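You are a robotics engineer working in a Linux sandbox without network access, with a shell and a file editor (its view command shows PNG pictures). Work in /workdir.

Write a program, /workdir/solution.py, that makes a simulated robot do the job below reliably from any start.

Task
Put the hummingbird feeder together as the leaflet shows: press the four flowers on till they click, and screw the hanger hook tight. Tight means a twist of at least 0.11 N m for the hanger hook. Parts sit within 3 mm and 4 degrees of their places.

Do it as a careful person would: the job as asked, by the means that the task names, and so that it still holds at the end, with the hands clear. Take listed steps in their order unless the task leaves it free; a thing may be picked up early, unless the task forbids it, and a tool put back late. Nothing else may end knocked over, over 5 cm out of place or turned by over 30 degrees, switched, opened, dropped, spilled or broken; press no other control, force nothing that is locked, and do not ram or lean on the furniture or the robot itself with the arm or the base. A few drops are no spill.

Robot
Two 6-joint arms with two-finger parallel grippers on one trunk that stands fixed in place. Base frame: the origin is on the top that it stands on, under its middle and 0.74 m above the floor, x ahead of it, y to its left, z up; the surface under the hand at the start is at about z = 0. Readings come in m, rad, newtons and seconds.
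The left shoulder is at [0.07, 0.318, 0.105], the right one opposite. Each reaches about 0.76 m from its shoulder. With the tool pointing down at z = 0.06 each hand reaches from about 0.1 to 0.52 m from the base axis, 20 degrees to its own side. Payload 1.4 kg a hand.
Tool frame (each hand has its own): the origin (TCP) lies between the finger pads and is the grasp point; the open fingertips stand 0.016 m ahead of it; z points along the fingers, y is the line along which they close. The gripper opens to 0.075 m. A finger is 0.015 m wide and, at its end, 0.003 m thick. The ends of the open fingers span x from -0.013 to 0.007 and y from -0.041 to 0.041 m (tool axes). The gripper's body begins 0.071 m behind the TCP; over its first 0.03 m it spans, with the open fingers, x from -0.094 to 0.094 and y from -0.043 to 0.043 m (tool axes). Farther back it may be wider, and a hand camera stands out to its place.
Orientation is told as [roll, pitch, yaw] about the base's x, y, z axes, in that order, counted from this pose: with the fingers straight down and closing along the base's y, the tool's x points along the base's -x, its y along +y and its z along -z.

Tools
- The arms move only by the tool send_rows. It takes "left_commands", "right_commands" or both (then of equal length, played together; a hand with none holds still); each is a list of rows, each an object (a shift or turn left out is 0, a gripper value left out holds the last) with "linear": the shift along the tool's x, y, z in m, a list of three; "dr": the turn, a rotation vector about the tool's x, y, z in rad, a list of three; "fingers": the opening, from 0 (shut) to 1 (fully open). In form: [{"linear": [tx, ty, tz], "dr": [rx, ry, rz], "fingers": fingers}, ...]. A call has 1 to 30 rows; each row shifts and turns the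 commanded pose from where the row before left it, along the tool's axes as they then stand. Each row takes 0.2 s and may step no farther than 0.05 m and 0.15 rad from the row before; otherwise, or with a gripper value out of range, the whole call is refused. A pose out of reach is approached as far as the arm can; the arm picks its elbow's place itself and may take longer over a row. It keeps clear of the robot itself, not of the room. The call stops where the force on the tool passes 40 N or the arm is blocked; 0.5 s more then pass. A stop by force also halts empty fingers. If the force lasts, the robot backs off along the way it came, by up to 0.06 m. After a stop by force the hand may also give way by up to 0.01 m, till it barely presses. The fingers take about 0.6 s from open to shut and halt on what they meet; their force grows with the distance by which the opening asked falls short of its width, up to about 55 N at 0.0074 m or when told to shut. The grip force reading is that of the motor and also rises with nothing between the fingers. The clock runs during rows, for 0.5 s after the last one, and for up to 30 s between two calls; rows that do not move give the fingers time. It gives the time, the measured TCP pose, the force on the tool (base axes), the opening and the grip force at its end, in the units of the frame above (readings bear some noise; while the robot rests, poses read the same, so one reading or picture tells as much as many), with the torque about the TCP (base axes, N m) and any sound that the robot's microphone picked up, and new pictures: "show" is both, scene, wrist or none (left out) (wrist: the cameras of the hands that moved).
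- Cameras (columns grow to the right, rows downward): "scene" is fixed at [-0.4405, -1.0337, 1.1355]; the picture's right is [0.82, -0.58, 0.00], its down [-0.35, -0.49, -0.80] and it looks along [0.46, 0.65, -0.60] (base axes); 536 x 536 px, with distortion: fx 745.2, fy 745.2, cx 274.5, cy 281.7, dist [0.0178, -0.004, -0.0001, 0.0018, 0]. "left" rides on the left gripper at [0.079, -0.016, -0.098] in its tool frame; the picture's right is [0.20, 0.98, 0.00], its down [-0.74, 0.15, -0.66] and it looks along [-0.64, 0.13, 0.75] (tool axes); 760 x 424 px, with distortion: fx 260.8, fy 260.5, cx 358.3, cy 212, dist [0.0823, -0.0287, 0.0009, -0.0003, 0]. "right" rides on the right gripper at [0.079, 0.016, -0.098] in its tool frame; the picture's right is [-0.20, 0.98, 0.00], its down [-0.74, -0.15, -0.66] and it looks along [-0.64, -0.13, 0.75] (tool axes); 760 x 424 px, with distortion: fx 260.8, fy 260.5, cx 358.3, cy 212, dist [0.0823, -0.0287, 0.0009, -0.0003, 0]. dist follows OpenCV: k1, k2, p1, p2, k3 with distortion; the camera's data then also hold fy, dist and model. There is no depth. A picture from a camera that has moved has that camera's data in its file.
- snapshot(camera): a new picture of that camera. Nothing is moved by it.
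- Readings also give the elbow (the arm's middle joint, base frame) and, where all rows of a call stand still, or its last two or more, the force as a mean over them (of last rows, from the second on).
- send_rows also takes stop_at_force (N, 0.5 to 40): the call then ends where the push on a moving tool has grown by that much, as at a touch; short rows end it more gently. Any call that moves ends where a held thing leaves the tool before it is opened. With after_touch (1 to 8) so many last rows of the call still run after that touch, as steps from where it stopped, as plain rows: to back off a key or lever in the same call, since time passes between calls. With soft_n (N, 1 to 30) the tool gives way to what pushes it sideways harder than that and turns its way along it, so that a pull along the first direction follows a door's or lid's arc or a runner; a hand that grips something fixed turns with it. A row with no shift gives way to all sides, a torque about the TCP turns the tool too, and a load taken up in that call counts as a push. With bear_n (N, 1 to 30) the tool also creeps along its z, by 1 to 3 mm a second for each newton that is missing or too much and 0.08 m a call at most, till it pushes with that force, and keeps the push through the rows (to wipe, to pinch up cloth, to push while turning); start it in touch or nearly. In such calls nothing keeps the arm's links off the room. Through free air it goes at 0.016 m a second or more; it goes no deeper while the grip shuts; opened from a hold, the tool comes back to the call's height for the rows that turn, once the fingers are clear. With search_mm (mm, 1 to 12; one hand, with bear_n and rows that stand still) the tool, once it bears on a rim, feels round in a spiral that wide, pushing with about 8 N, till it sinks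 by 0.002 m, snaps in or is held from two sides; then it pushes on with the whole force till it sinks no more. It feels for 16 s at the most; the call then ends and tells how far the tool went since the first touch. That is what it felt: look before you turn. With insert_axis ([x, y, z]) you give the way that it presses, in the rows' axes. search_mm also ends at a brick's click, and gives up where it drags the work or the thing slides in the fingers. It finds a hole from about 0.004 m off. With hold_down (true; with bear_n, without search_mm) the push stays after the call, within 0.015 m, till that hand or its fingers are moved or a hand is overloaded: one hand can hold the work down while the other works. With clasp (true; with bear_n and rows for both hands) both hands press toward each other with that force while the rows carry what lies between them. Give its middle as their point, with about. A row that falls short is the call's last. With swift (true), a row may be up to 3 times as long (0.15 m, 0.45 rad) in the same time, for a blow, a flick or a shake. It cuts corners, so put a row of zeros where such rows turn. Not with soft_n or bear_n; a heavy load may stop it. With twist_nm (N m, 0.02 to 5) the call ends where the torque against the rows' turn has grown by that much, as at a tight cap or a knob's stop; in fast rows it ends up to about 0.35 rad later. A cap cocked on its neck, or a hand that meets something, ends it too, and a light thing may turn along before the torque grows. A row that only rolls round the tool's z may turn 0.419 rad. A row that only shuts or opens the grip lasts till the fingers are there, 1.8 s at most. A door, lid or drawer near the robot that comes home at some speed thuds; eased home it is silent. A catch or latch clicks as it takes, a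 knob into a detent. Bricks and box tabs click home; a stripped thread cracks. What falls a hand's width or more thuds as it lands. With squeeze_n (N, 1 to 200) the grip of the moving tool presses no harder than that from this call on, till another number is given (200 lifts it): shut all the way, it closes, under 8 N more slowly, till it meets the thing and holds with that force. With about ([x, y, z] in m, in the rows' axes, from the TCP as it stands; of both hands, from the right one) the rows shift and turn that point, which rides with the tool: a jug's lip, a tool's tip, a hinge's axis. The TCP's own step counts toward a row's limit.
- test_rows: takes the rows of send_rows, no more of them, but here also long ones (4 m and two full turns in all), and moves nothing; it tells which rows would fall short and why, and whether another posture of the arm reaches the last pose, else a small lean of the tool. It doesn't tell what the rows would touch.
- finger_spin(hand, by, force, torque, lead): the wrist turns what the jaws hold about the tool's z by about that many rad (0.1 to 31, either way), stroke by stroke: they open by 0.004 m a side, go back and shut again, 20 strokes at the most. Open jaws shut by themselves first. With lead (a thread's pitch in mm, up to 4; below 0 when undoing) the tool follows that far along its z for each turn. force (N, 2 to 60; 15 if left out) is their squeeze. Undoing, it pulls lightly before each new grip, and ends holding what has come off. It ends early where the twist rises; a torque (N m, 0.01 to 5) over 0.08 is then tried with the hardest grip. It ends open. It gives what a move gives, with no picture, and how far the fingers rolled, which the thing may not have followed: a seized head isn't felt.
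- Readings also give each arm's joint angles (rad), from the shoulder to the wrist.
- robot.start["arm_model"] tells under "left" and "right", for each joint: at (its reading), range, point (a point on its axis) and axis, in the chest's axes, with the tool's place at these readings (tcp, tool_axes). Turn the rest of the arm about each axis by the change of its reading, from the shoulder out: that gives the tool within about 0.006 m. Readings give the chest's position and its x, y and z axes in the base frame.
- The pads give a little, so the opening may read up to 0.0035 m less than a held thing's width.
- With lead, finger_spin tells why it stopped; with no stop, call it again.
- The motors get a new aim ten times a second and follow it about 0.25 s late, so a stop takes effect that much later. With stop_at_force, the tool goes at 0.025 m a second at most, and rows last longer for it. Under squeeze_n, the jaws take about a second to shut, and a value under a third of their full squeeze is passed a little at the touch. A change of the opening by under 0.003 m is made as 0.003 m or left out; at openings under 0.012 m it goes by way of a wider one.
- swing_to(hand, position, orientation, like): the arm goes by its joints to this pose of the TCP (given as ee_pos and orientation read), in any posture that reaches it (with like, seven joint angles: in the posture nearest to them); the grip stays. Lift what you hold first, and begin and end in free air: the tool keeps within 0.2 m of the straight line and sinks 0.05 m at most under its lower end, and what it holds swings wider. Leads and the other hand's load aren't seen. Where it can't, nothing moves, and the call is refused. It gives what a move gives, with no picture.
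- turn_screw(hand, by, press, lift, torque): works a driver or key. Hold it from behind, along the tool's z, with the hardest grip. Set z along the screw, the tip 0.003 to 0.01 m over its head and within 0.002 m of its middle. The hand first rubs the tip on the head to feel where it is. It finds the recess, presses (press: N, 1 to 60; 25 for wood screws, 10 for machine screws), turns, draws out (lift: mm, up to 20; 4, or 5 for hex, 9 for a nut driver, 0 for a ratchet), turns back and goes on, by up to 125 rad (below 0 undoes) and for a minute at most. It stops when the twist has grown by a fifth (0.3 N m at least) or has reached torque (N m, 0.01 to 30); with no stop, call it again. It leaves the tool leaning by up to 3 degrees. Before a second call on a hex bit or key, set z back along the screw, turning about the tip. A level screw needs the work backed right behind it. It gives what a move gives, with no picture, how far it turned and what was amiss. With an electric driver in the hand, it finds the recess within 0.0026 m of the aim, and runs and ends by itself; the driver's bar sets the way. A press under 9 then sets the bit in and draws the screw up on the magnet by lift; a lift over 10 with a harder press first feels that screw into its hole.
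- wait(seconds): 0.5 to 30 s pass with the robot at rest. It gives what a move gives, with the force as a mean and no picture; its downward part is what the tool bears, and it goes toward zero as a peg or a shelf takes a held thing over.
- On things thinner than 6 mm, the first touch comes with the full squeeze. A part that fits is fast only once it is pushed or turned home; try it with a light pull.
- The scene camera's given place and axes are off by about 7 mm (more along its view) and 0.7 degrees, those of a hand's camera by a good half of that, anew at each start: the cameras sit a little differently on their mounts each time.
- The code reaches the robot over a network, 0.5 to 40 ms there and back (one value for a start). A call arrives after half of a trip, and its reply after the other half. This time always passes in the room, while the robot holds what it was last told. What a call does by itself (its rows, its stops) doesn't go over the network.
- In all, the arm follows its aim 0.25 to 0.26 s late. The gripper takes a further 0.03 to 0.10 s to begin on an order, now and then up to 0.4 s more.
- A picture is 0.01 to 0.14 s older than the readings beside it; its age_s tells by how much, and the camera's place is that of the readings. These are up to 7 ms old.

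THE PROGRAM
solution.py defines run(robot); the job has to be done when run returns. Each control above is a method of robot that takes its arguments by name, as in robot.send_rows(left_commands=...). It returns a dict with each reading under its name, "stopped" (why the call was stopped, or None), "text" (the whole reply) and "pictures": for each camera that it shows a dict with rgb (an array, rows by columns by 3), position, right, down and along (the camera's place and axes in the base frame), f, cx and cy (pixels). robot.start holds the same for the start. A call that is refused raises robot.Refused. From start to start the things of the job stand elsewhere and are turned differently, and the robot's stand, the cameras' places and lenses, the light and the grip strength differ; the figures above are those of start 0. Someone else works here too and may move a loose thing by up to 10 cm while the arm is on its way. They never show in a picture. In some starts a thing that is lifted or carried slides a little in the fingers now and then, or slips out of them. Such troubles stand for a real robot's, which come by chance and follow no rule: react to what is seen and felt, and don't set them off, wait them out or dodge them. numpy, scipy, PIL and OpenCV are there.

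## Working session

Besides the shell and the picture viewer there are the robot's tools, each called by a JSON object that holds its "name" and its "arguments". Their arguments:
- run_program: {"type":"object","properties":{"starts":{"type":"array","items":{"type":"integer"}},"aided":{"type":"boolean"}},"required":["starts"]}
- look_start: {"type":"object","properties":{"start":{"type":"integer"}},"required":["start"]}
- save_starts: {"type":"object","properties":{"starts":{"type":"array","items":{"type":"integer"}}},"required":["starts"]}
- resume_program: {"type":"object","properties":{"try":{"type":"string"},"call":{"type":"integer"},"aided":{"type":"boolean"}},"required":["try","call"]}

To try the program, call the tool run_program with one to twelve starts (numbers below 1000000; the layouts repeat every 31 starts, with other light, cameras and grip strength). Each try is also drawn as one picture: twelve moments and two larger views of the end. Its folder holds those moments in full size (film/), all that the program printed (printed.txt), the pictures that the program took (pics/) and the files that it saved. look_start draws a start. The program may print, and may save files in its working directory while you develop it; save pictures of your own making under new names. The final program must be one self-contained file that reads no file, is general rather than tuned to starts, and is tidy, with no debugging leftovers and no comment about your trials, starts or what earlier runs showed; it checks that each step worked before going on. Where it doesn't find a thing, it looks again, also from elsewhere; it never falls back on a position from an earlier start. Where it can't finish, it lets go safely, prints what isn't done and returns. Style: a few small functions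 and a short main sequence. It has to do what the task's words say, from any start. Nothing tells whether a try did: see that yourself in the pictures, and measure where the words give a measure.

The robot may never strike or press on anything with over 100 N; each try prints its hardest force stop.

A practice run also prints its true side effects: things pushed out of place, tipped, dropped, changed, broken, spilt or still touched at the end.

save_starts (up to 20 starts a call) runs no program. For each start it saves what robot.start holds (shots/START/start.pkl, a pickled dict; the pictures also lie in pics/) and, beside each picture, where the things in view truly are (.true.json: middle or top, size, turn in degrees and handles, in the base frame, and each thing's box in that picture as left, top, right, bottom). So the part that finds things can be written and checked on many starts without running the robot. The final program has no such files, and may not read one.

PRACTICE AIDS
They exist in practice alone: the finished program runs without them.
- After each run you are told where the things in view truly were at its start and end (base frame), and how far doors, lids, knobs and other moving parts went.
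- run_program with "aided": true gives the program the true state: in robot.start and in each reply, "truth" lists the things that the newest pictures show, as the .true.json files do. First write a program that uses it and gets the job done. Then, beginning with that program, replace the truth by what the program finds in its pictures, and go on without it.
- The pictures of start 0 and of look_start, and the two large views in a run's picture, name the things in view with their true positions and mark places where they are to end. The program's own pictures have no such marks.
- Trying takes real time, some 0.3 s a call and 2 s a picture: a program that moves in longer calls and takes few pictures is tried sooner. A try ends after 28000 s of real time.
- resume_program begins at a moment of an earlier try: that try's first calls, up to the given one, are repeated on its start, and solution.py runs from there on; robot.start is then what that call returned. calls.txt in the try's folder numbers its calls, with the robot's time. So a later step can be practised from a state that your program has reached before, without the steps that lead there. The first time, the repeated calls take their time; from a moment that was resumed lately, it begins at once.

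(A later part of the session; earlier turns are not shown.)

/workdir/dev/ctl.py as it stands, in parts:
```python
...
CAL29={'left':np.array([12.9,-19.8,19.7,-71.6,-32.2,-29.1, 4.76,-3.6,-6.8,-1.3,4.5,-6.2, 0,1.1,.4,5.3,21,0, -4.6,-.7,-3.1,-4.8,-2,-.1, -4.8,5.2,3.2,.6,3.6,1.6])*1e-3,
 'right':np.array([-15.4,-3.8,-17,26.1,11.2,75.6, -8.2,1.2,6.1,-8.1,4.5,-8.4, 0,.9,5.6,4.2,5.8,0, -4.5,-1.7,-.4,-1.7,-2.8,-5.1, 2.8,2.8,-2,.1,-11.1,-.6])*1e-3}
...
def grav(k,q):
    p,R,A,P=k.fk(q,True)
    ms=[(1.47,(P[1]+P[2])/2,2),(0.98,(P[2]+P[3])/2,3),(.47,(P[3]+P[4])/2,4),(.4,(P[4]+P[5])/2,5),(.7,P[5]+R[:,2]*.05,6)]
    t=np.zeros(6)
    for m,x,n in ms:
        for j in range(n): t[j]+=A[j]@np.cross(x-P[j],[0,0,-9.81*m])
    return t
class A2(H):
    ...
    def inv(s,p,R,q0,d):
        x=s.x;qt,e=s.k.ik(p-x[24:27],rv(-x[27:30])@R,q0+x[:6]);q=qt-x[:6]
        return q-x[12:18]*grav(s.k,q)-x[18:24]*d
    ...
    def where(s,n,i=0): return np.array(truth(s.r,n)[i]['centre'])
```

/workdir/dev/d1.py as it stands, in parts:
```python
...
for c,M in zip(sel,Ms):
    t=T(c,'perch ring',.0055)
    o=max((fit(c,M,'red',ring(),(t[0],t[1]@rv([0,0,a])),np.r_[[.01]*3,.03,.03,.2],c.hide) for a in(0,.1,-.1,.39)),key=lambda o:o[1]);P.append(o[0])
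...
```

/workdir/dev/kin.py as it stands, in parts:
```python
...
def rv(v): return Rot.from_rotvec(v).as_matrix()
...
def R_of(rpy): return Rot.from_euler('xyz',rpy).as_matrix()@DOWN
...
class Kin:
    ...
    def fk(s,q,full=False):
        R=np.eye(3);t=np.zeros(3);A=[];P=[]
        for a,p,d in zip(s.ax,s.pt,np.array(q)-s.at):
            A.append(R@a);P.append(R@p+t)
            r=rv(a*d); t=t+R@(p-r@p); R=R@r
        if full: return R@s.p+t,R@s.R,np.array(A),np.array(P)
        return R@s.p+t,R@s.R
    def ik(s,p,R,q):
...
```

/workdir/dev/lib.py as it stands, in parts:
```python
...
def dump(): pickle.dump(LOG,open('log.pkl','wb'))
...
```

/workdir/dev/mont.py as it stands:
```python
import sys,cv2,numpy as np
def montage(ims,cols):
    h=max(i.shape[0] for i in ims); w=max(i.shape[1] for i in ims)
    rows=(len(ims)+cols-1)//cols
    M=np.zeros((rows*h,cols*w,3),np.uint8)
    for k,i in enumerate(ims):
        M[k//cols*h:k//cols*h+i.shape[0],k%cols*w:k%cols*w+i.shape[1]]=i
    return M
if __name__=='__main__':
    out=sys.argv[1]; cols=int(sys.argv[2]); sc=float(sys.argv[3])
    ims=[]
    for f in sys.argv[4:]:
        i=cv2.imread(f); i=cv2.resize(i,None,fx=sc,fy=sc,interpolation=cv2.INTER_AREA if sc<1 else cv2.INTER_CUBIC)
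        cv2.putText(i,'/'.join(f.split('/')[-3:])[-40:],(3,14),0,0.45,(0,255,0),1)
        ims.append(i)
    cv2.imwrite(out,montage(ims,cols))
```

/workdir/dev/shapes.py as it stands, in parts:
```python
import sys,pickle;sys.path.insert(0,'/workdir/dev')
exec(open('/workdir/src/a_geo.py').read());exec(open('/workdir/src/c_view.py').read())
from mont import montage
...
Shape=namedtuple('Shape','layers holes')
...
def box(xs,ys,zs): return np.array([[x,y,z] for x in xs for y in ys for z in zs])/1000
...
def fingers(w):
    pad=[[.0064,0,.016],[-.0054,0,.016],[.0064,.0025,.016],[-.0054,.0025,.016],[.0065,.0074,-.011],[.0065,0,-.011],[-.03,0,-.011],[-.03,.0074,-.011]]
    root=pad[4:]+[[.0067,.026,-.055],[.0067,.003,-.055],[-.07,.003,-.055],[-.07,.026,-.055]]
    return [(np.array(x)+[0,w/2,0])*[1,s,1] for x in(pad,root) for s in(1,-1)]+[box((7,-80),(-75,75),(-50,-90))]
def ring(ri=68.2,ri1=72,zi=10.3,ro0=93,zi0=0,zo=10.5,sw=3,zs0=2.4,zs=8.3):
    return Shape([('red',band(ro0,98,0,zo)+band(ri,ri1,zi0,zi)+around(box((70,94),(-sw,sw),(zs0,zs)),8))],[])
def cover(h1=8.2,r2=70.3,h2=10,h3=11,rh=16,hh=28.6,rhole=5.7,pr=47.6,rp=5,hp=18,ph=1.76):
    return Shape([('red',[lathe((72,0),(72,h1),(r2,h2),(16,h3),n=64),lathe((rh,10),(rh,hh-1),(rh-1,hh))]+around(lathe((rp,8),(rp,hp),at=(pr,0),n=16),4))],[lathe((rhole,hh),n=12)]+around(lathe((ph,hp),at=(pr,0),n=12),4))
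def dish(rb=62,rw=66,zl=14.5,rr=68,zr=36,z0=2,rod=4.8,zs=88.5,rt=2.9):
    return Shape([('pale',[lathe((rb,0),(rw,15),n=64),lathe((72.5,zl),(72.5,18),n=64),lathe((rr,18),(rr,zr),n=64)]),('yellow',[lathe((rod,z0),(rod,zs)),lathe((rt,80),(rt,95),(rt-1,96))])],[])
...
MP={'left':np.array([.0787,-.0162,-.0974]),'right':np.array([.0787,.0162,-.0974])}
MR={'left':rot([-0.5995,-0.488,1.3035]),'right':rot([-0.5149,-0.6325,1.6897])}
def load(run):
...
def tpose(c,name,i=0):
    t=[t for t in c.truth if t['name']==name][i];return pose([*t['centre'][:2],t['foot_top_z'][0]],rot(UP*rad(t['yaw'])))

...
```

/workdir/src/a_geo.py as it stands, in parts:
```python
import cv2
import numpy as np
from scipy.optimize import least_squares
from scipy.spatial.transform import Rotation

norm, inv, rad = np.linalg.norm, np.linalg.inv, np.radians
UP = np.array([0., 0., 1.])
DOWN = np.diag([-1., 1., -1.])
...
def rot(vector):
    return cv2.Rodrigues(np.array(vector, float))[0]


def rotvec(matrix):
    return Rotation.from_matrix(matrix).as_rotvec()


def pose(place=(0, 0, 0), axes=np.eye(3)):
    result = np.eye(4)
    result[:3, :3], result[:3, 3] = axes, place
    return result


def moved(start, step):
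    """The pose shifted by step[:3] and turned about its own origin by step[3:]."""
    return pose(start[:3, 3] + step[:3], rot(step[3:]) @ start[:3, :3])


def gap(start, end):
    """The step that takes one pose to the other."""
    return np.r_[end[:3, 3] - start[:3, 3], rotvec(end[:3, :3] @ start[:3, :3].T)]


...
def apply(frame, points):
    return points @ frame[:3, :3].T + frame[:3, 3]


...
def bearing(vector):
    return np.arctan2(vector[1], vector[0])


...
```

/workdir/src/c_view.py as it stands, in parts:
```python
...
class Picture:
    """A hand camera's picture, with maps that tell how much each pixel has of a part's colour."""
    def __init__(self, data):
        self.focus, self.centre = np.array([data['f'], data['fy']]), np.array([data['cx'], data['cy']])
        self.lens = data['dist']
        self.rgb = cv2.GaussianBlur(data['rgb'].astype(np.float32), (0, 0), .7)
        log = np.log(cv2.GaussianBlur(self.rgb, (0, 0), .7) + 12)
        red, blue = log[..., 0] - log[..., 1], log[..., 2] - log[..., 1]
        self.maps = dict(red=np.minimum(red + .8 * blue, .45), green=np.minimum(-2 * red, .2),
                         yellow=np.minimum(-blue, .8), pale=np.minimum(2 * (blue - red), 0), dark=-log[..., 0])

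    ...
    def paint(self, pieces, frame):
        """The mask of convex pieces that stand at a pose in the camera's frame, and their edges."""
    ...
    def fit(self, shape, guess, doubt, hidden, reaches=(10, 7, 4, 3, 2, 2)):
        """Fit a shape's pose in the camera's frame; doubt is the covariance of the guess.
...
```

```bash
cd /workdir; cat >> dev/shapes.py <<'E'
FINGER=np.array([[16,6.4,2.5,-5.4,.1],[12,6.3,3.5,-9,0],[2,6.3,5.2,-18.1,.15],[-11,6.5,7.4,-29.8,.9],[-25,6.6,13,-42.5,1.7],[-40,6.6,19.3,-56.1,2.7],[-71,6.6,32,-84,4.6]])
def jaws(w):
    cuts=[np.array([[xf,0,z],[xf,o,z],[xb,i,z]])/1000+[0,w/2,0] for z,xf,o,xb,i in FINGER]
    return [np.r_[a,b]*[1,s,1] for a,b in zip(cuts,cuts[1:]) for s in(1,-1)]
def mount(pics,h,w=.075):
    d=dict(pics[0]);d['rgb']=np.mean([p['rgb'] for p in pics],0);c=Picture(d);c.raw=d['rgb'].astype(np.uint8);F=inv(pose(MP[h],MR[h]))
    hid=c.paint([box((7,-90),(-80,80),(-45,-90))],F)[0]
    # doubt: about the camera's own origin
    A=np.eye(6);A[:3,3:]=np.cross(np.eye(3),F[:3,3]).T;D=A@np.diag(np.r_[.003,.003,.006,.005,.005,.005]**2)@A.T
    o=max((c.fit(Shape([('dark',jaws(w))],[]),pose(z*UP)@F,D,hid,(16,12,8,5,3,2,2)) for z in(-.007,0,.007)),key=lambda o:o[1])
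    c.fit(Shape([('dark',jaws(w))],[]),o[0],D,hid,(2,))
    return inv(o[0]),o[1],c
E
cat > dev/s4.py <<'E'
from shapes import *
from kin import *
import ctl
L=pickle.load(open('runs/005_start29/log.pkl','rb'));st=pickle.load(open('shots/29/start.pkl','rb'))
S=[e for e in L if e['tag'].startswith('snap')];out={}
for h in MP:
    E=[e for e in S if e['hand']==h];P=[e['r']['pictures'][h] for e in E]
    for sel in (P[:3],P[3:6],P[6:9],P):
        M,share,c=mount(sel,h);print(h,round(share,2),(M[:3,3]-MP[h])*1e3,rotvec(MR[h].T@M[:3,:3])*1e3)
    k=Kin(st,h);x=ctl.CAL29[h];obs=[]
    for e,d in zip(E,P):
        r=e['last'];q=k.ik(np.array(r[h+'_ee_pos']),R_of(r[h+'_orientation']),np.array(r[h+'_joint angles'])[J])[0];qc=k.ik(*e['cmd'],q)[0]
        p,R=k.fk(q+x[:6]+x[12:18]*ctl.grav(k,q));c=Picture(d);c.eye=pose(p+x[24:27],rv(x[27:30])@R)@M;c.truth=e['r']['truth'];c.hid=cv2.dilate(c.paint(fingers(.075),inv(M))[0],np.ones((7,7)))
        for name,sh,yaw in(('perch ring',ring(),0),('nectar dish',dish(zr=37.5,rod=4.7,rt=2.7,rr=67.8),0),('feeder cover',cover(h1=8.7,r2=69.5,h2=10.9,hh=28.2,hp=18.2),.78)):
            if not [t for t in c.truth if t['name']==name]: continue
            F,share,I=c.fit(sh,inv(c.eye)@tpose(c,name)@pose(axes=rot(UP*yaw)),np.diag(np.r_[[.03]*3,[.1]*3]**2),c.hid)
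            if share>.7 and len(c.dev_rows)>100: obs.append((q,qc,name,F,I,tpose(c,name)))
    out[h]=(M,obs);print(len(obs),[o[2][0] for o in obs])
pickle.dump(out,open('dev/obs5.pkl','wb'))
E
time python dev/s4.py
cat > dev/s5.py <<'E'
from shapes import *
from kin import *
import ctl
st=pickle.load(open('shots/29/start.pkl','rb'));O=pickle.load(open('dev/obs5.pkl','rb'))
for h,(M,obs) in O.items():
  k=Kin(st,h);names=sorted({o[2] for o in obs})
  for use in ('','s','b','sb','sbz','sbzt','sbzm','gbz'):
    def res(x,raw=False):
        R=[]
        for q,qc,name,F,I,T in obs:
            p,Rr,A,P=k.fk(q,True);lever=np.cross(A,p-.1*Rr[:,2]-.044*Rr[:,0]-P)[:,2]
            qq=q+x[:6]-('s' in use)*x[6:12]*lever+('g' in use)*x[6:12]*.1*ctl.grav(k,q)-('b' in use)*x[12:18]*.1*np.clip((qc-q)/.008,-1,1)
            E=pose(('z' in use)*UP*x[18]*.1,rot(('t' in use)*np.r_[x[19:21],0]*.1))@pose(*k.fk(qq))@moved(M,('m' in use)*x[21:27]*.05);W=E@F
            e=np.r_[W[:3,3]-T[:3,3]-np.r_[x[27:].reshape(-1,2)[names.index(name)],0],np.cross(UP,W[:3,2])[:2]]
            B=np.kron(np.eye(2),E[:3,:3]);C=(B@inv(I+np.eye(6)*100)@B.T)[:5,:5]+np.diag([.0007]*3+[.003]*2)**2
            R.append(e if raw else np.linalg.solve(np.linalg.cholesky(C),e))
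        return np.array(R) if raw else np.r_[np.ravel(R),x/.05]
    o=least_squares(res,np.zeros(27+2*len(names)),loss='soft_l1',max_nfev=6,x_scale=.01);r=res(o.x,True)[[ob[2]=='perch ring' for ob in obs]]
    print(h,use.ljust(5),'cost %.0f'%o.cost,'rms',(r.std(0)*1e3).round(1),'off',(o.x[:6]*1e3).round(0),'sag',(o.x[6:12]*1e3).round(0),'bl',(o.x[12:18]*100).round(1),'z,t',(o.x[18:21]*100).round(1),'m',(o.x[21:27]*50).round(1),(o.x[27:]*1e3).round(0))
E
time python dev/s5.py
```

```text
left 0.98 [ 5.7092 -2.8859 -6.8921] [ 2.2742 -0.4638 -1.9155]
left 0.98 [ 5.7355 -2.9713 -6.8538] [ 1.797   0.0816 -2.1307]
left 0.98 [ 5.7445 -2.9471 -6.9381] [ 1.5354 -0.0437 -1.6568]
left 0.99 [ 5.6961 -2.973  -6.8799] [ 1.9339  0.0842 -2.2263]
31 ['p', 'p', 'p', 'p', 'p', 'n', 'p', 'p', 'p', 'n', 'f', 'p', 'f', 'p', 'p', 'f', 'p', 'n', 'p', 'n', 'f', 'p', 'p', 'p', 'p', 'p', 'p', 'p', 'p', 'p', 'n']
right 0.94 [-7.6844  1.508   5.6802] [-4.5886  1.4268 -5.3889]
right 0.94 [-7.7162  1.5109  5.6361] [-3.995   1.2255 -5.8939]
right 0.95 [-7.6814  1.5252  5.5133] [-4.0388  1.1262 -6.1823]
right 0.94 [-7.6891  1.5276  5.6631] [-4.3615  1.1615 -5.7921]
27 ['p', 'p', 'p', 'p', 'n', 'p', 'p', 'p', 'p', 'p', 'p', 'p', 'p', 'n', 'p', 'p', 'p', 'p', 'p', 'n', 'f', 'p', 'p', 'p', 'p', 'n', 'p']
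left       cost 440 rms [ 2.7  3.   3.2  8.8 10.5] off [ 11. -11. -16. -17. -17.  -2.] sag [ 0. -0. -0. -0. -0.  0.] bl [-0. -0.  0.  0.  0. -0.] z,t [-0.  0.  0.] m [-0. -0. -0.  0.  0. -0.] [5. 3. 7. 3. 6. 1.]
left s     cost 450 rms [ 2.7  3.   3.3  8.9 10.4] off [ 11. -11. -15. -16. -17.  -2.] sag [ 0. -2. -4. -0.  0.  0.] bl [-0.  0. -0.  0.  0. -0.] z,t [-0. -0. -0.] m [-0.  0.  0. -0. -0. -0.] [5. 2. 7. 3. 6. 1.]
left b     cost 438 rms [ 2.7  3.   3.2  8.8 10.4] off [ 11. -11. -16. -17. -17.  -2.] sag [ 0. -0.  0.  0. -0.  0.] bl [-0.  -0.1  0.1  0.   0.1 -0. ] z,t [ 0. -0. -0.] m [-0.  0. -0. -0. -0.  0.] [5. 3. 7. 3. 6. 1.]
left sb    cost 447 rms [ 2.7  3.   3.2  8.9 10.4] off [ 11. -11. -15. -16. -17.  -2.] sag [-0. -2. -4. -0.  0.  0.] bl [-0.  -0.1  0.1  0.   0.1 -0. ] z,t [-0.  0.  0.] m [ 0.  0.  0. -0.  0.  0.] [5. 2. 7. 3. 6. 1.]
left sbz   cost 446 rms [ 2.7  3.   3.2  8.9 10.4] off [ 11. -11. -15. -16. -17.  -2.] sag [ 0. -2. -4. -0.  0.  0.] bl [-0.  -0.1  0.1  0.   0.1 -0. ] z,t [-0.  0.  0.] m [-0. -0. -0.  0.  0. -0.] [5. 2. 7. 3. 6. 1.]
left sbzt  cost 445 rms [ 2.7  3.   3.2  8.9 10.4] off [ 11. -11. -15. -16. -17.  -2.] sag [-0. -2. -4. -1.  0.  0.] bl [-0.  -0.1  0.1  0.   0.1 -0. ] z,t [-0.  -0.1 -0. ] m [-0. -0. -0.  0.  0.  0.] [5. 2. 7. 3. 6. 1.]
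left sbzm  cost 447 rms [ 2.7  3.   3.2  8.9 10.4] off [ 11. -11. -15. -16. -17.  -2.] sag [ 0. -2. -4. -1.  0.  0.] bl [-0.  -0.1  0.1  0.   0.1 -0. ] z,t [-0. -0. -0.] m [-0.1 -0.  -0.   0.  -0.   0. ] [5. 2. 7. 3. 6. 1.]
left gbz   cost 376 rms [2.5 2.9 2.7 8.5 9.1] off [ 12.  -8. -13. -21. -21.  -3.] sag [-0. -2. -7. -1.  0.  0.] bl [-0.  -0.1  0.1  0.1  0.1 -0. ] z,t [-0.3  0.  -0. ] m [-0.  0. -0.  0. -0. -0.] [7. 3. 8. 0. 7. 1.]
right       cost 137 rms [1.7 2.1 1.3 6.8 7.6] off [-6.  3. 14. 16. 19. 57.] sag [-0.  0. -0. -0. -0.  0.] bl [ 0. -0. -0. -0. -0.  0.] z,t [-0. -0. -0.] m [ 0.  0. -0.  0. -0.  0.] [-3. 12. -3.  1. -4.  2.]
right s     cost 137 rms [1.7 2.1 1.3 6.7 7.6] off [-6.  3. 12. 16. 19. 57.] sag [-0. -0.  5.  1.  0.  0.] bl [ 0. -0.  0.  0.  0. -0.] z,t [ 0.  0. -0.] m [ 0.  0. -0. -0. -0. -0.] [-3. 12. -3.  1. -4.  2.]
right b     cost 130 rms [1.7 2.  1.2 6.6 7.6] off [-6.  3. 13. 16. 19. 57.] sag [ 0.  0.  0. -0. -0. -0.] bl [ 0.5  0.2 -0.5  0.4  0.2 -0. ] z,t [0. 0. 0.] m [ 0. -0. -0.  0. -0. -0.] [-2. 12. -2.  1. -4.  2.]
right sb    cost 129 rms [1.6 2.  1.2 6.6 7.5] off [-6.  3. 12. 16. 19. 57.] sag [0. 1. 5. 1. 0. 0.] bl [ 0.6  0.2 -0.5  0.4  0.2 -0. ] z,t [-0. -0. -0.] m [-0. -0.  0. -0. -0.  0.] [-2. 12. -2.  1. -4.  2.]
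right sbz   cost 131 rms [1.7 2.  1.2 6.6 7.6] off [-6.  3. 12. 16. 19. 57.] sag [-0.  1.  5.  1.  0.  0.] bl [ 0.5  0.1 -0.5  0.4  0.2 -0. ] z,t [0. 0. 0.] m [ 0.  0.  0.  0. -0.  0.] [-2. 12. -2.  1. -4.  2.]
right sbzt  cost 131 rms [1.7 2.  1.2 6.6 7.6] off [-6.  3. 12. 15. 19. 57.] sag [-0.  1.  5.  1.  0.  0.] bl [ 0.5  0.1 -0.5  0.4  0.2 -0. ] z,t [ 0.  -0.2 -0.2] m [-0.  0. -0. -0. -0.  0.] [-2. 12. -2.  1. -4.  2.]
right sbzm  cost 132 rms [1.6 2.  1.1 6.6 7.7] off [-6.  2. 12. 16. 19. 56.] sag [0. 1. 5. 1. 0. 0.] bl [ 0.6  0.1 -0.5  0.5  0.2 -0. ] z,t [0. 0. 0.] m [-0.   0.2 -0.   0.1 -0.1  0.1] [-2. 12. -2.  1. -4.  2.]
right gbz   cost 126 rms [1.6 2.  1.2 6.5 7.4] off [-6.  3. 10. 15. 19. 57.] sag [-0.  0.  8.  1.  0. -0.] bl [ 0.6  0.2 -0.5  0.4  0.3 -0. ] z,t [0. 0. 0.] m [ 0. -0. -0. -0. -0.  0.] [-3. 12. -2.  1. -4.  2.]
real	0m3.152s
user	0m3.113s
sys	0m0.164s

real	1m1.658s
user	1m1.698s
sys	0m0.045s
```

```bash
cd /workdir; python - <<'E'
p='dev/s5.py';s=open(p).read()
s=s.replace("o=least_squares(res,np.zeros(27+2*len(names)),loss='soft_l1',max_nfev=6,x_scale=.01);","o=gn(res,np.zeros(27+2*len(names)));")
s=s.replace("for h,(M,obs)","""def gn(res,x):
    for it in range(3):
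        r=res(x);Jm=np.array([(res(x+1e-5*e)-r)/1e-5 for e in np.eye(len(x))]).T;d=np.linalg.lstsq(Jm,-r,rcond=None)[0]
        for j in range(5):
            w=(1+((r+Jm@d)/2)**2)**-.5;d=np.linalg.lstsq(Jm*w[:,None],-r*w,rcond=None)[0]
        x=x+d
    return namedtuple('o','x cost')(x,2*np.log1p((res(x)/2)**2).sum())
for h,(M,obs)""",1).replace("('','s','b','sb','sbz','sbzt','sbzm','gbz')","('','s','b','sb','sbz','sbzt','sbzm','gbz','bz')")
open(p,'w').write(s)
E
time python dev/s5.py
```

```text
left       cost 166 rms [1.7 2.3 0.8 5.8 4.4] off [ -4.  -3.  -2. -57. -36. -29.] sag [-0.  0.  0.  0. -0. -0.] bl [-0. -0.  0. -0.  0.  0.] z,t [ 0.  0. -0.] m [ 0.  0.  0. -0. -0.  0.] [ 8. -6. 10. -7. 11. -4.]
left s     cost 135 rms [1.7 1.6 0.8 4.7 4.1] off [ 11. -24.  18. -64. -35. -29.] sag [ -0.  45. -46. 206.  15.   0.] bl [-0.  0. -0.  0.  0.  0.] z,t [ 0. -0.  0.] m [-0.  0. -0.  0. -0.  0.] [-4. -7.  0. -7.  6. -7.]
left b     cost 113 rms [1.1 1.8 0.7 4.6 3.5] off [ 10.  -1.  -5. -57. -36. -29.] sag [-0. -0. -0. -0.  0.  0.] bl [4.8 2.2 5.1 6.6 2.6 2.1] z,t [-0. -0.  0.] m [ 0. -0.  0.  0.  0. -0.] [-3. -8.  3. -8.  8. -8.]
left sb    cost 108 rms [1.1 1.6 0.7 4.1 3.5] off [ 11.  -8.  -0. -59. -36. -29.] sag [ 0. 14. -8. 77. 42.  0.] bl [4.7 1.7 4.3 4.8 2.2 2.3] z,t [ 0.  0. -0.] m [-0. -0. -0.  0.  0.  0.] [-5. -8.  2. -8.  7. -8.]
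left sbz   cost 108 rms [1.1 1.5 0.7 4.2 3.5] off [ 12.  -8.   9. -68. -36. -29.] sag [-0. 13. -8. 73. 48.  0.] bl [4.7 1.8 4.4 5.  2.1 2.1] z,t [ 2.4 -0.   0. ] m [ 0. -0. -0.  0. -0. -0.] [-5. -8.  1. -8.  7. -8.]
left sbzt  cost 106 rms [1.1 1.5 0.6 4.1 3.4] off [ 11.  -4.  14. -70. -36. -27.] sag [ -0.  13. -18.  75. 110.   0.] bl [4.9 1.8 4.3 5.2 2.1 1.6] z,t [ 3.  -2.4 -4.2] m [-0. -0.  0. -0.  0. -0.] [-5. -7.  2. -7.  7. -7.]
left sbzm  cost 73 rms [0.5 0.8 0.5 2.6 3.3] off [ 23. -19.  11. -62. -38. -27.] sag [-0. 29. -7. 52.  3.  0.] bl [3.2 1.2 2.6 2.5 2.6 2.6] z,t [-1.3  0.   0. ] m [-1.1 -0.2 -2.  -3.2 -2.7  0.1] [-15.  -9.  -6.  -9.   2.  -9.]
left gbz   cost 107 rms [1.1 1.5 0.7 4.1 3.5] off [ 13.  -7.  12. -70. -36. -29.] sag [ 0.  5. -8. 75. 52.  0.] bl [4.6 1.9 4.4 4.9 2.1 2.1] z,t [2.4 0.  0. ] m [ 0. -0.  0.  0.  0.  0.] [-6. -8.  1. -8.  7. -8.]
left bz    cost 111 rms [1.1 1.7 0.7 4.6 3.4] off [  8.  -1.   7. -68. -35. -28.] sag [ 0. -0.  0. -0. -0. -0.] bl [4.9 2.2 5.2 6.7 2.5 1.8] z,t [ 3. -0.  0.] m [ 0. -0. -0.  0.  0.  0.] [-2. -7.  4. -8.  8. -7.]
right       cost 134 rms [1.5 1.7 1.3 7.4 6.2] off [ 8. -2. 20. 15. 21. 68.] sag [ 0.  0.  0.  0.  0. -0.] bl [ 0. -0. -0.  0.  0.  0.] z,t [0. 0. 0.] m [ 0.  0.  0.  0. -0.  0.] [-7. 11. -6.  3. -9.  3.]
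right s     cost 129 rms [1.4 1.6 1.4 7.  5.9] off [ 15. -11.   8.  15.  21.  69.] sag [ 0. 22. 49. 37. 32.  0.] bl [-0.  0. -0. -0. -0. -0.] z,t [ 0.  0. -0.] m [ 0. -0.  0. -0. -0. -0.] [ -6.  13.  -7.   4. -11.   5.]
right b     cost 108 rms [1.2 1.5 1.1 6.6 5.1] off [-7.  2. 15. 15. 21. 70.] sag [ 0. -0.  0.  0. -0.  0.] bl [ 4.8 -0.1 -1.4  2.1  2.   4. ] z,t [ 0. -0.  0.] m [ 0. -0. -0. -0.  0.  0.] [-7. 12. -3.  0. -3.  0.]
right sb    cost 98 rms [1.  1.4 1.1 6.8 5. ] off [  1. -23.  23.  14.  22.  72.] sag [-0. 60. -1. 26. 26.  0.] bl [ 4.2  1.4 -1.6  1.9  2.4  3.2] z,t [-0.  0.  0.] m [-0.  0.  0. -0.  0. -0.] [-8. 11. -5.  1. -6.  0.]
right sbz   cost 98 rms [1.1 1.4 1.1 6.8 5. ] off [  2. -22.  27.  10.  22.  72.] sag [ 0. 59. -0. 19. 26.  0.] bl [ 4.1  1.2 -1.9  1.8  2.3  3.4] z,t [ 1.2  0.  -0. ] m [ 0. -0.  0.  0.  0.  0.] [-7. 12. -5.  1. -7.  1.]
right sbzt  cost 69 rms [1.  1.1 0.5 5.7 4.4] off [ 8. -1. 26. 14. 12. 76.] sag [ -0.  22. -16.  73.  99.   0.] bl [ 4.5  1.1 -0.   1.9  2.2  3.6] z,t [ -2.    0.4 -18.9] m [ 0. -0.  0. -0. -0.  0.] [-10.  13.  -9.   4. -12.   3.]
right sbzm  cost 77 rms [0.6 1.  1.  5.9 4.9] off [ -4. -35.  28.  21.  18.  72.] sag [ -0.  79. -13.  14. -17.   0.] bl [ 4.   1.3 -1.3  1.6  1.7  2.9] z,t [-3.9  0.  -0. ] m [ 0.   1.1 -2.   3.9 -6.  -0. ] [-10.   4.  -7.  -2.  -7.  -2.]
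right gbz   cost 96 rms [1.1 1.3 1.1 6.8 5.2] off [  4. -18.   6.  11.  23.  72.] sag [ 0. 20. 38.  4. 31. -0.] bl [ 4.1  1.4 -1.6  1.9  2.4  3.3] z,t [ 1.1  0.  -0. ] m [ 0.  0. -0. -0.  0. -0.] [-7. 12. -6.  1. -7.  1.]
right bz    cost 108 rms [1.2 1.5 1.1 6.6 5. ] off [-3.  4. 21.  8. 21. 70.] sag [ 0.  0.  0. -0.  0. -0.] bl [ 4.8 -0.3 -1.7  1.8  1.9  4.4] z,t [1.9 0.  0. ] m [ 0.  0. -0.  0. -0. -0.] [-6. 13. -4.  1. -4.  1.]
real	0m39.207s
user	0m39.106s
sys	0m0.096s
```

```bash
cd /workdir; cat > src/b_shape.py <<'E'
# ---------------------------------------------------------------- shapes (given in mm, as convex pieces)

def lathe(*profile, at=(0, 0), corners=32):
    turns = np.arange(corners) * 2 * np.pi / corners
    return np.concatenate([np.c_[at[0] + r * np.cos(turns), at[1] + r * np.sin(turns), np.full(corners, z)]
                           for r, z in profile]) / 1000


def band(inner, outer, low, high):
    cuts = lathe((inner, low), (outer, low), (inner, high), (outer, high), corners=64).reshape(4, -1, 3)
    return [np.r_[cuts[:, k - 1], cuts[:, k]] for k in range(64)]


def box(xs, ys, zs):
    return np.array([[x, y, z] for x in xs for y in ys for z in zs]) / 1000


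def around(piece, count):
    return [piece @ rot(2 * np.pi * k / count * UP).T for k in range(count)]


def wire(radius, path):
    ball = lathe((.7 * radius, -.7 * radius), (radius, 0), (.7 * radius, .7 * radius), corners=8)
    return [np.r_[ball + a, ball + b] for a, b in zip(path, path[1:])]


def lifted(pieces, height):
    return [piece + height * UP for piece in pieces]


def jaws(opening):
    """Both fingers, from cuts along the tool's z: front edge, outer face, back edge, inner face."""
    cuts = [np.array([[front, 0, z], [front, outer, z], [back, inner, z]]) / 1000 + [0, opening / 2, 0]
            for z, front, outer, back, inner in FINGER]
    return [np.r_[a, b] * [1, side, 1] for a, b in zip(cuts, cuts[1:]) for side in (1, -1)]


@dataclass(eq=False)
class Shape:
    layers: list            # (colour, pieces); each layer hides those after it
    holes: list = ()        # rims of dark holes
    turns: tuple = (0,)     # turns about its axis, in degrees, from which a fit is started
    radius: float = 0
    sign: tuple = ()        # to search by: colour, inner and outer radius, heights
    grip: tuple = ()        # height, width and gap of the open fingers where it is taken


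FINGER = [(16, 6.4, 2.5, -5.4, .1), (12, 6.3, 3.5, -9, 0), (2, 6.3, 5.2, -18.1, .15), (-11, 6.5, 7.4, -29.8, .9),
          (-25, 6.6, 13, -42.5, 1.7), (-40, 6.6, 19.3, -56.1, 2.7), (-71, 6.6, 32, -84, 4.6)]
PALM = box((7, -90), (-80, 80), (-45, -90))
LEDGE, BRIM, HUB, PEG, TIP = .018, .0315, .0285, .0182, .096
BANDS = band(93, 98, 0, 10.5) + band(68.2, 72, 0, 10.3)
LID = [lathe((72, 0), (72, 8.7), (69.5, 10.9), corners=64), lathe((16, 10), (16, 27.5), (15, 28.5))]
LID += around(lathe((5, 10), (5, 18.2), at=(47.6, 0), corners=12), 4)
PORTS = around(lathe((1.75, 18.2), at=(47.6, 0), corners=12), 4)
THREAD = lathe((2.8, 85), (2.8, 95), (2, 96))
LOOP = [(.0133 * np.cos(a), 0, .1018 + .0133 * np.sin(a)) for a in np.linspace(-.8, 3.73, 10)]

DISH = Shape([('brass', [lathe((4.7, 2.3), (4.7, 88.7)), THREAD]),
              ('pale', [lathe((62, 0), (67, 15), corners=64), lathe((72.5, 14.4), (72.5, 18), corners=64),
                        lathe((67.8, 18), (67.8, 37.5), corners=64)])],
             radius=.0725, sign=('brass', 0, .005, (.02, .045, .07)), grip=(.065, .0095, .04))
RING = Shape([('red', BANDS + around(box((70, 94), (-3, 3), (2.4, 8.3)), 8))], turns=range(0, 45, 9),
             radius=.098, sign=('red', .068, .098, (.006,)), grip=(.003, .005, .021))
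COVER = Shape([('red', LID)], [lathe((5.7, 28.5), corners=12)] + PORTS, turns=range(0, 90, 10),
              radius=.072, sign=('red', 0, .072, (.008,)), grip=(.015, .032, .052))
FLOWER = Shape([('yellow', [lathe((8.5, 0), (8.5, 12))] + around(lathe((6.3, 14.5), (6.3, 15.8), at=(8.8, 0)), 5))],
               [lathe((1.7, 11), corners=12)], turns=range(0, 72, 18),
               radius=.015, sign=('yellow', 0, .015, (.012,)), grip=(.005, .028, .05))
MOAT = Shape([('green', [lathe((24.6, 0), (25.5, 23), corners=48), lathe((9.5, 20), (9.5, 25.5))])],
             [lathe((5.7, 25.5), corners=12)],
             radius=.0255, sign=('green', 0, .026, (.013,)), grip=(.006, .051, .075))
HOOK = Shape([('brass', [lathe((7.8, 0), (7.8, 15)), lathe((12.4, 12.2), (12.4, 26.3))]
               + wire(1.75, [(0, 0, .025), (0, 0, .0845)] + LOOP))], turns=range(0, 360, 30),
             radius=.0155, sign=('brass', 0, .013, (.014,)), grip=(.019, .025, .045))


E
cat > src/d_arm.py <<'E'
# ---------------------------------------------------------------- the arms

JOINTS = [0, 1, 3, 4, 5, 6]                                     # the third listed joint is fixed
PLAY = np.array([.006, .021, .017, .024, .019, .015])           # how far friction holds a joint back
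BACKLASH = np.array([.004, .0013, .001, .0022, .0022, .003])    # between a motor and its link
SAG = np.array([0, .035, .02, .035, .025, 0])                   # rad for each metre of lever
ERRORS = np.repeat([.035, .002, .006, .0015, .004], [6, 3, 3, 3, 3])   # spread: joints, base, flange
MOUNTS = dict(left=pose((.0787, -.0162, -.0974), rot((-.5995, -.488, 1.3035))),
              right=pose((.0787, .0162, -.0974), rot((-.5149, -.6325, 1.6897))))


class Trouble(Exception):
    """A step did not work out as it should have."""


class Arm:
    """One arm, steered by its joint angles, with a model of how its tool differs from the readings."""

    def __init__(self, robot, hand):
        self.robot, self.hand, self.side = robot, hand, 1 if hand == 'left' else -1
        model, chest = robot.start['arm_model'][hand], np.array(robot.start['chest position'])
        self.zero, self.limits, self.axes, self.points = (
            np.array(model[key])[JOINTS] for key in ('at', 'range', 'axis', 'point'))
        self.axes, self.points = self.axes / norm(self.axes, axis=1, keepdims=True), self.points + chest
        self.end = pose(model['tcp'] + chest, rot(rotvec(np.transpose(model['tool_axes']))))
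        self.base = self.points[0] * [1, 1, 0]
        self.errors, self.mount, self.held, self.aim = np.zeros(18), MOUNTS[hand], None, None
        self.read(robot.start)

    def chain(self, joints):
        """The tool's pose as the motors tell it, and its Jacobian."""
        frame, axes, points = np.eye(4), [], []
        for axis, point, angle in zip(self.axes, self.points, joints - self.zero):
            axes.append(frame[:3, :3] @ axis)
            points.append(apply(frame, point))
            turn = rot(angle * axis)
            frame = frame @ pose(point - turn @ point, turn)
        frame = frame @ self.end
        return frame, np.c_[np.cross(axes, frame[:3, 3] - points), axes].T

    def model(self, joints, lead=0, change=0):
        """The tool's true pose, with the aim ahead of the joints by lead, and its Jacobian."""
        slope, errors = self.chain(joints)[1], self.errors + change
        bent = joints + errors[:6] - SAG * slope[2] - BACKLASH * np.clip(lead / .008, -1, 1)
        return moved(np.eye(4), errors[6:12]) @ self.chain(bent)[0] @ moved(np.eye(4), errors[12:]), slope

    @staticmethod
    def invert(forward, goal, joints):
        for _ in range(20):
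            frame, slope = forward(joints)
            miss = gap(frame, goal)
            if norm(miss) < 1e-4:
                return joints
            step = np.linalg.solve(slope.T @ slope + 1e-6 * np.eye(6), slope.T @ miss)
            joints = joints + step / max(1, 2 * abs(step).max())
        return None

    def reach(self, goal, margin=.04):
        """The joint angles that bring the tool to a pose, or None if it is out of reach."""
        guess = np.array([-self.side * bearing(goal[:3, 3] - self.base), .4, 1.4, 1.2, np.pi / 2, 0])
        joints = self.invert(self.model, goal, guess)
        if joints is None or (abs(joints - self.limits.mean(1)) > np.ptp(self.limits, axis=1) / 2 - margin).any():
            return None
        return joints

    @property
    def tool(self):
        return self.model(self.joints, self.aim - self.joints)[0]

    def read(self, reply):
        self.reply, self.opening = reply, reply[self.hand + '_grip_width']
        axes = Rotation.from_euler('xyz', reply[self.hand + '_orientation']).as_matrix() @ DOWN
        joints = np.array(reply[self.hand + '_joint angles'])[JOINTS]
        finer = self.invert(self.chain, pose(reply[self.hand + '_ee_pos'], axes), joints)
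        self.joints = joints if finer is None else finer
        if self.aim is None:
            self.aim = self.joints

    def relax(self):
        """Put the aim where the joints are, so that it is known again."""
        self.aim = self.joints
        self.read(self.robot.swing_to(hand=self.hand, position=self.reply[self.hand + '_ee_pos'],
                                      orientation=self.reply[self.hand + '_orientation']))

    def send(self, aims, opening=None, rest=1):
        """Lead the joints through these aims; returns all that the robot told on the way."""
        rows, told = [], ''
        for aim in np.clip(aims, self.limits[:, 0] + .002, self.limits[:, 1] - .002):
            for count in range(1, 200):
                frames = [self.chain(joints)[0] for joints in np.linspace(self.aim, aim, count + 1)]
                steps = [gap(np.eye(4), inv(a) @ b) for a, b in zip(frames, frames[1:])]
                if all(norm(step[:3]) < .049 and norm(step[3:]) < .149 for step in steps):
                    break
            rows += [dict(linear=step[:3].tolist(), dr=step[3:].tolist()) for step in steps]
            self.aim = aim
        if opening is not None:
            rows[0]['fingers'] = min(1., opening / .075)
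        rows += [{}] * rest
        for first in range(0, len(rows), 30):
            self.read(self.robot.send_rows(**{self.hand + '_commands': rows[first:first + 30]}))
            told += self.reply['text']
            if self.reply['stopped'] or 'out of reach' in self.reply['text']:
                reason = self.reply['stopped'] or 'out of reach'
                self.relax()
                raise Trouble(f'the {self.hand} arm was stopped: {reason}')
        return told

    def follow(self, path, **options):
        """Take the joints along a path, with the aim so far ahead as friction holds them back."""
        last, lead, aims = self.joints, np.clip(self.aim - self.joints, -PLAY, PLAY), []
        for joints in path:
            last, lead = joints, np.clip(lead + 12 * (joints - last), -PLAY, PLAY)
            aims.append(joints + lead)
        return self.send(aims, **options)

    def line(self, goal, stride=.035):
        """The joints' path for a straight way of the tool to a pose."""
        start, path = self.tool, [self.joints]
        way = gap(start, goal)
        count = int(max(norm(way[:3]) / stride, norm(way[3:]) / .12)) + 1
        for share in np.arange(1, count + 1) / count:
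            point = moved(start, share * way)
            joints = self.invert(self.model, point, path[-1])
            if joints is None:
                raise Trouble(f'the {self.hand} arm cannot reach that far')
            path.append(joints + BACKLASH * np.clip(1500 * (joints - path[-1]), -1, 1) / 2)
        return path[1:]

    def move(self, goal, stride=.035, **options):
        return self.follow(self.line(goal, stride), **options)

    def settle(self, goal, within=.0005):
        """Creep up to a pose in free air; the wrist is left alone once it points well enough."""
        for _ in range(6):
            frame, slope = self.model(self.joints, self.aim - self.joints)
            miss, lead = gap(frame, goal), self.aim - self.joints
            if norm(miss[3:]) > .015:
                step = np.linalg.solve(slope, miss)
            elif norm(miss[:3] * [1, 1, .5]) > within:
                step = np.r_[np.linalg.solve(slope[:3, :3], miss[:3]), 0, 0, 0]
            else:
                return
            fresh = np.where(abs(step) > .0008, self.joints + step + .85 * PLAY * np.sign(step), self.aim)
            self.send([np.where(step * np.sign(step * lead) * np.sign(step) * (abs(lead) > .6 * PLAY) > 0,
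                                self.aim + step, fresh)])

    def grip(self, opening):
        self.read(self.robot.send_rows(**{self.hand + '_commands': [dict(fingers=min(1., opening / .075))]}))


E
python - <<'E'
p='/workdir/src/d_arm.py';s=open(p).read()
s=s.replace("""            self.send([np.where(step * np.sign(step * lead) * np.sign(step) * (abs(lead) > .6 * PLAY) > 0,
                                self.aim + step, fresh)])""","""            self.send([np.where(lead * np.sign(step) > .6 * PLAY, self.aim + step, fresh)])""")
s=s.replace("""            point = moved(start, share * way)
            joints = self.invert(self.model, point, path[-1])
            if joints is None:
                raise Trouble(f'the {self.hand} arm cannot reach that far')
            path.append(joints + BACKLASH * np.clip(1500 * (joints - path[-1]), -1, 1) / 2)
        return path[1:]""","""            joints = self.invert(lambda at: self.model(at, lead), moved(start, share * way), path[-1])
            if joints is None:
                raise Trouble(f'the {self.hand} arm cannot reach that far')
            lead = np.clip(lead + 12 * (joints - path[-1]), -PLAY, PLAY)
            path.append(joints)
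        return path[1:]""").replace("start, path = self.tool, [self.joints]","start, path, lead = self.tool, [self.joints], self.aim - self.joints")
open(p,'w').write(s)
p='/workdir/src/a_geo.py';s=open(p).read()
s=s.replace("import cv2\n","from dataclasses import dataclass\n\nimport cv2\n").replace("from scipy.optimize import least_squares\n","")
open(p,'w').write(s)
p='/workdir/src/c_view.py';s=open(p).read()
s=s.replace("""yellow=np.minimum(-blue, .8), pale=np.minimum(2 * (blue - red), 0), dark=-log[..., 0])""","""yellow=np.minimum(-blue, .8), brass=np.minimum(-blue, .8),
                         pale=np.minimum(2 * (blue - red), 0), dark=-log[..., 0])""")
open(p,'w').write(s)
E
cat > dev/rec.py <<'E'
"""dev wrapper: logs every call; builds the module from src"""
import glob,pickle,time,sys,types,re
def source(dev=True):
    s=''.join(open(f).read() for f in sorted(glob.glob('/workdir/src/*.py')))
    return s if dev else ''.join(l for l in s.splitlines(True) if '# DEV' not in l)
def build():
    m=types.ModuleType('core');sys.modules['core']=m;s=source();open('/tmp/core_src.py','w').write(s);exec(compile(s,'/tmp/core_src.py','exec'),m.__dict__);return m
class Rec:
    def __init__(s,robot): s.r=robot;s.start=robot.start;s.Refused=robot.Refused;s.log=[];s.t0=time.time();s.truth=robot.start.get('truth');s.t=robot.start.get('t')
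    def __getattr__(s,name):
        if name.startswith('__'): raise AttributeError(name)
        def call(**kw):
            r=getattr(s.r,name)(**kw);s.log.append((name,kw,r));s.truth=r.get('truth',s.truth);s.t=r.get('t',s.t);return r
        return call
    def dump(s): pickle.dump((s.start,s.log),open('log.pkl','wb'))
E
cat > solution.py <<'E'
import sys; sys.path.insert(0,'/workdir/dev')
import rec,time
C=rec.build();from core import *
def run(robot):
    R=rec.Rec(robot);print(time.time())
    try:
        for h in('left','right'):
            A=Arm(R,h);A.relax();print(h,A.joints)
            a=np.array([0,-.6,1.7,1.35,1.35,1.65]);b=np.array([0,-.6,1.7,1.35,np.pi-1.35,-1.65]);rest=np.array([0,-.3,1.75,1.45,1.57,0])
            A.follow([np.r_[A.joints[0],rest[1:]]])
            for q,js in((a,(-40,0,40,80)),(b,(85,45,5,-35))):
                for j in js:
                    q=q.copy();q[0]=rad(j)
                    try: A.follow([q])
                    except Trouble as e: print(h,j,e,R.log[-2][2]['text'][:300])
                    R.snapshot(camera=h);print(h,j,np.round((A.joints-q)*1e3),A.tool[:3,3].round(3),R.t)
            A.follow([rest])
    finally: R.dump();print(time.time())
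E
python - <<'E'
import sys; sys.path.insert(0,'/workdir/dev')
import rec,pickle,time
C=rec.build();from core import *
class F: start=pickle.load(open('/workdir/shots/1/start.pkl','rb'))
A=Arm(F,'left');print(A.joints,A.tool,A.base)
for q in ([0,-.6,1.7,1.35,1.35,1.65],[0,-.6,1.7,1.35,np.pi-1.35,-1.65],[0,-.3,1.75,1.45,1.57,0]):
    T=A.model(np.array(q))[0];print(T[:3,3],T[:3,2],(T@A.mount)[:3,3],(T@A.mount)[:3,2])
t=time.time();print(A.reach(pose([.3,.1,.05],DOWN)),time.time()-t)
E
```

```text
[0.01178757 0.43312487 1.33182888 1.37840709 1.55377155 0.01877629] [[-0.99985168 -0.00726274 -0.01561634  0.39791565]
 [-0.00700088  0.99983506 -0.01675817  0.29222093]
 [ 0.01573548 -0.01664636 -0.99973761  0.11182847]
 [ 0.          0.          0.          1.        ]] [0.0601 0.2999 0.    ]
[0.26990736 0.22098112 0.31101232] [ 0.60851101 -0.21750764 -0.76315449] [0.21766968 0.16684268 0.41241815] [ 0.40072881  0.45125455 -0.79736175]
[0.2697398  0.37889726 0.310928  ] [ 0.60851076  0.21751767 -0.76315183] [0.19189946 0.43553684 0.39263314] [ 0.61143695 -0.47183925 -0.63522639]
[0.25248987 0.2997101  0.20039512] [ 2.28077417e-01 -7.97062302e-04 -9.73642674e-01] [0.15364668 0.28358674 0.27729084] [ 0.79805286  0.13273201 -0.58778724]
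[0.61341009 0.31178309 1.74699372 1.06955945 1.57013234 0.61344031] 0.0014204978942871094
```

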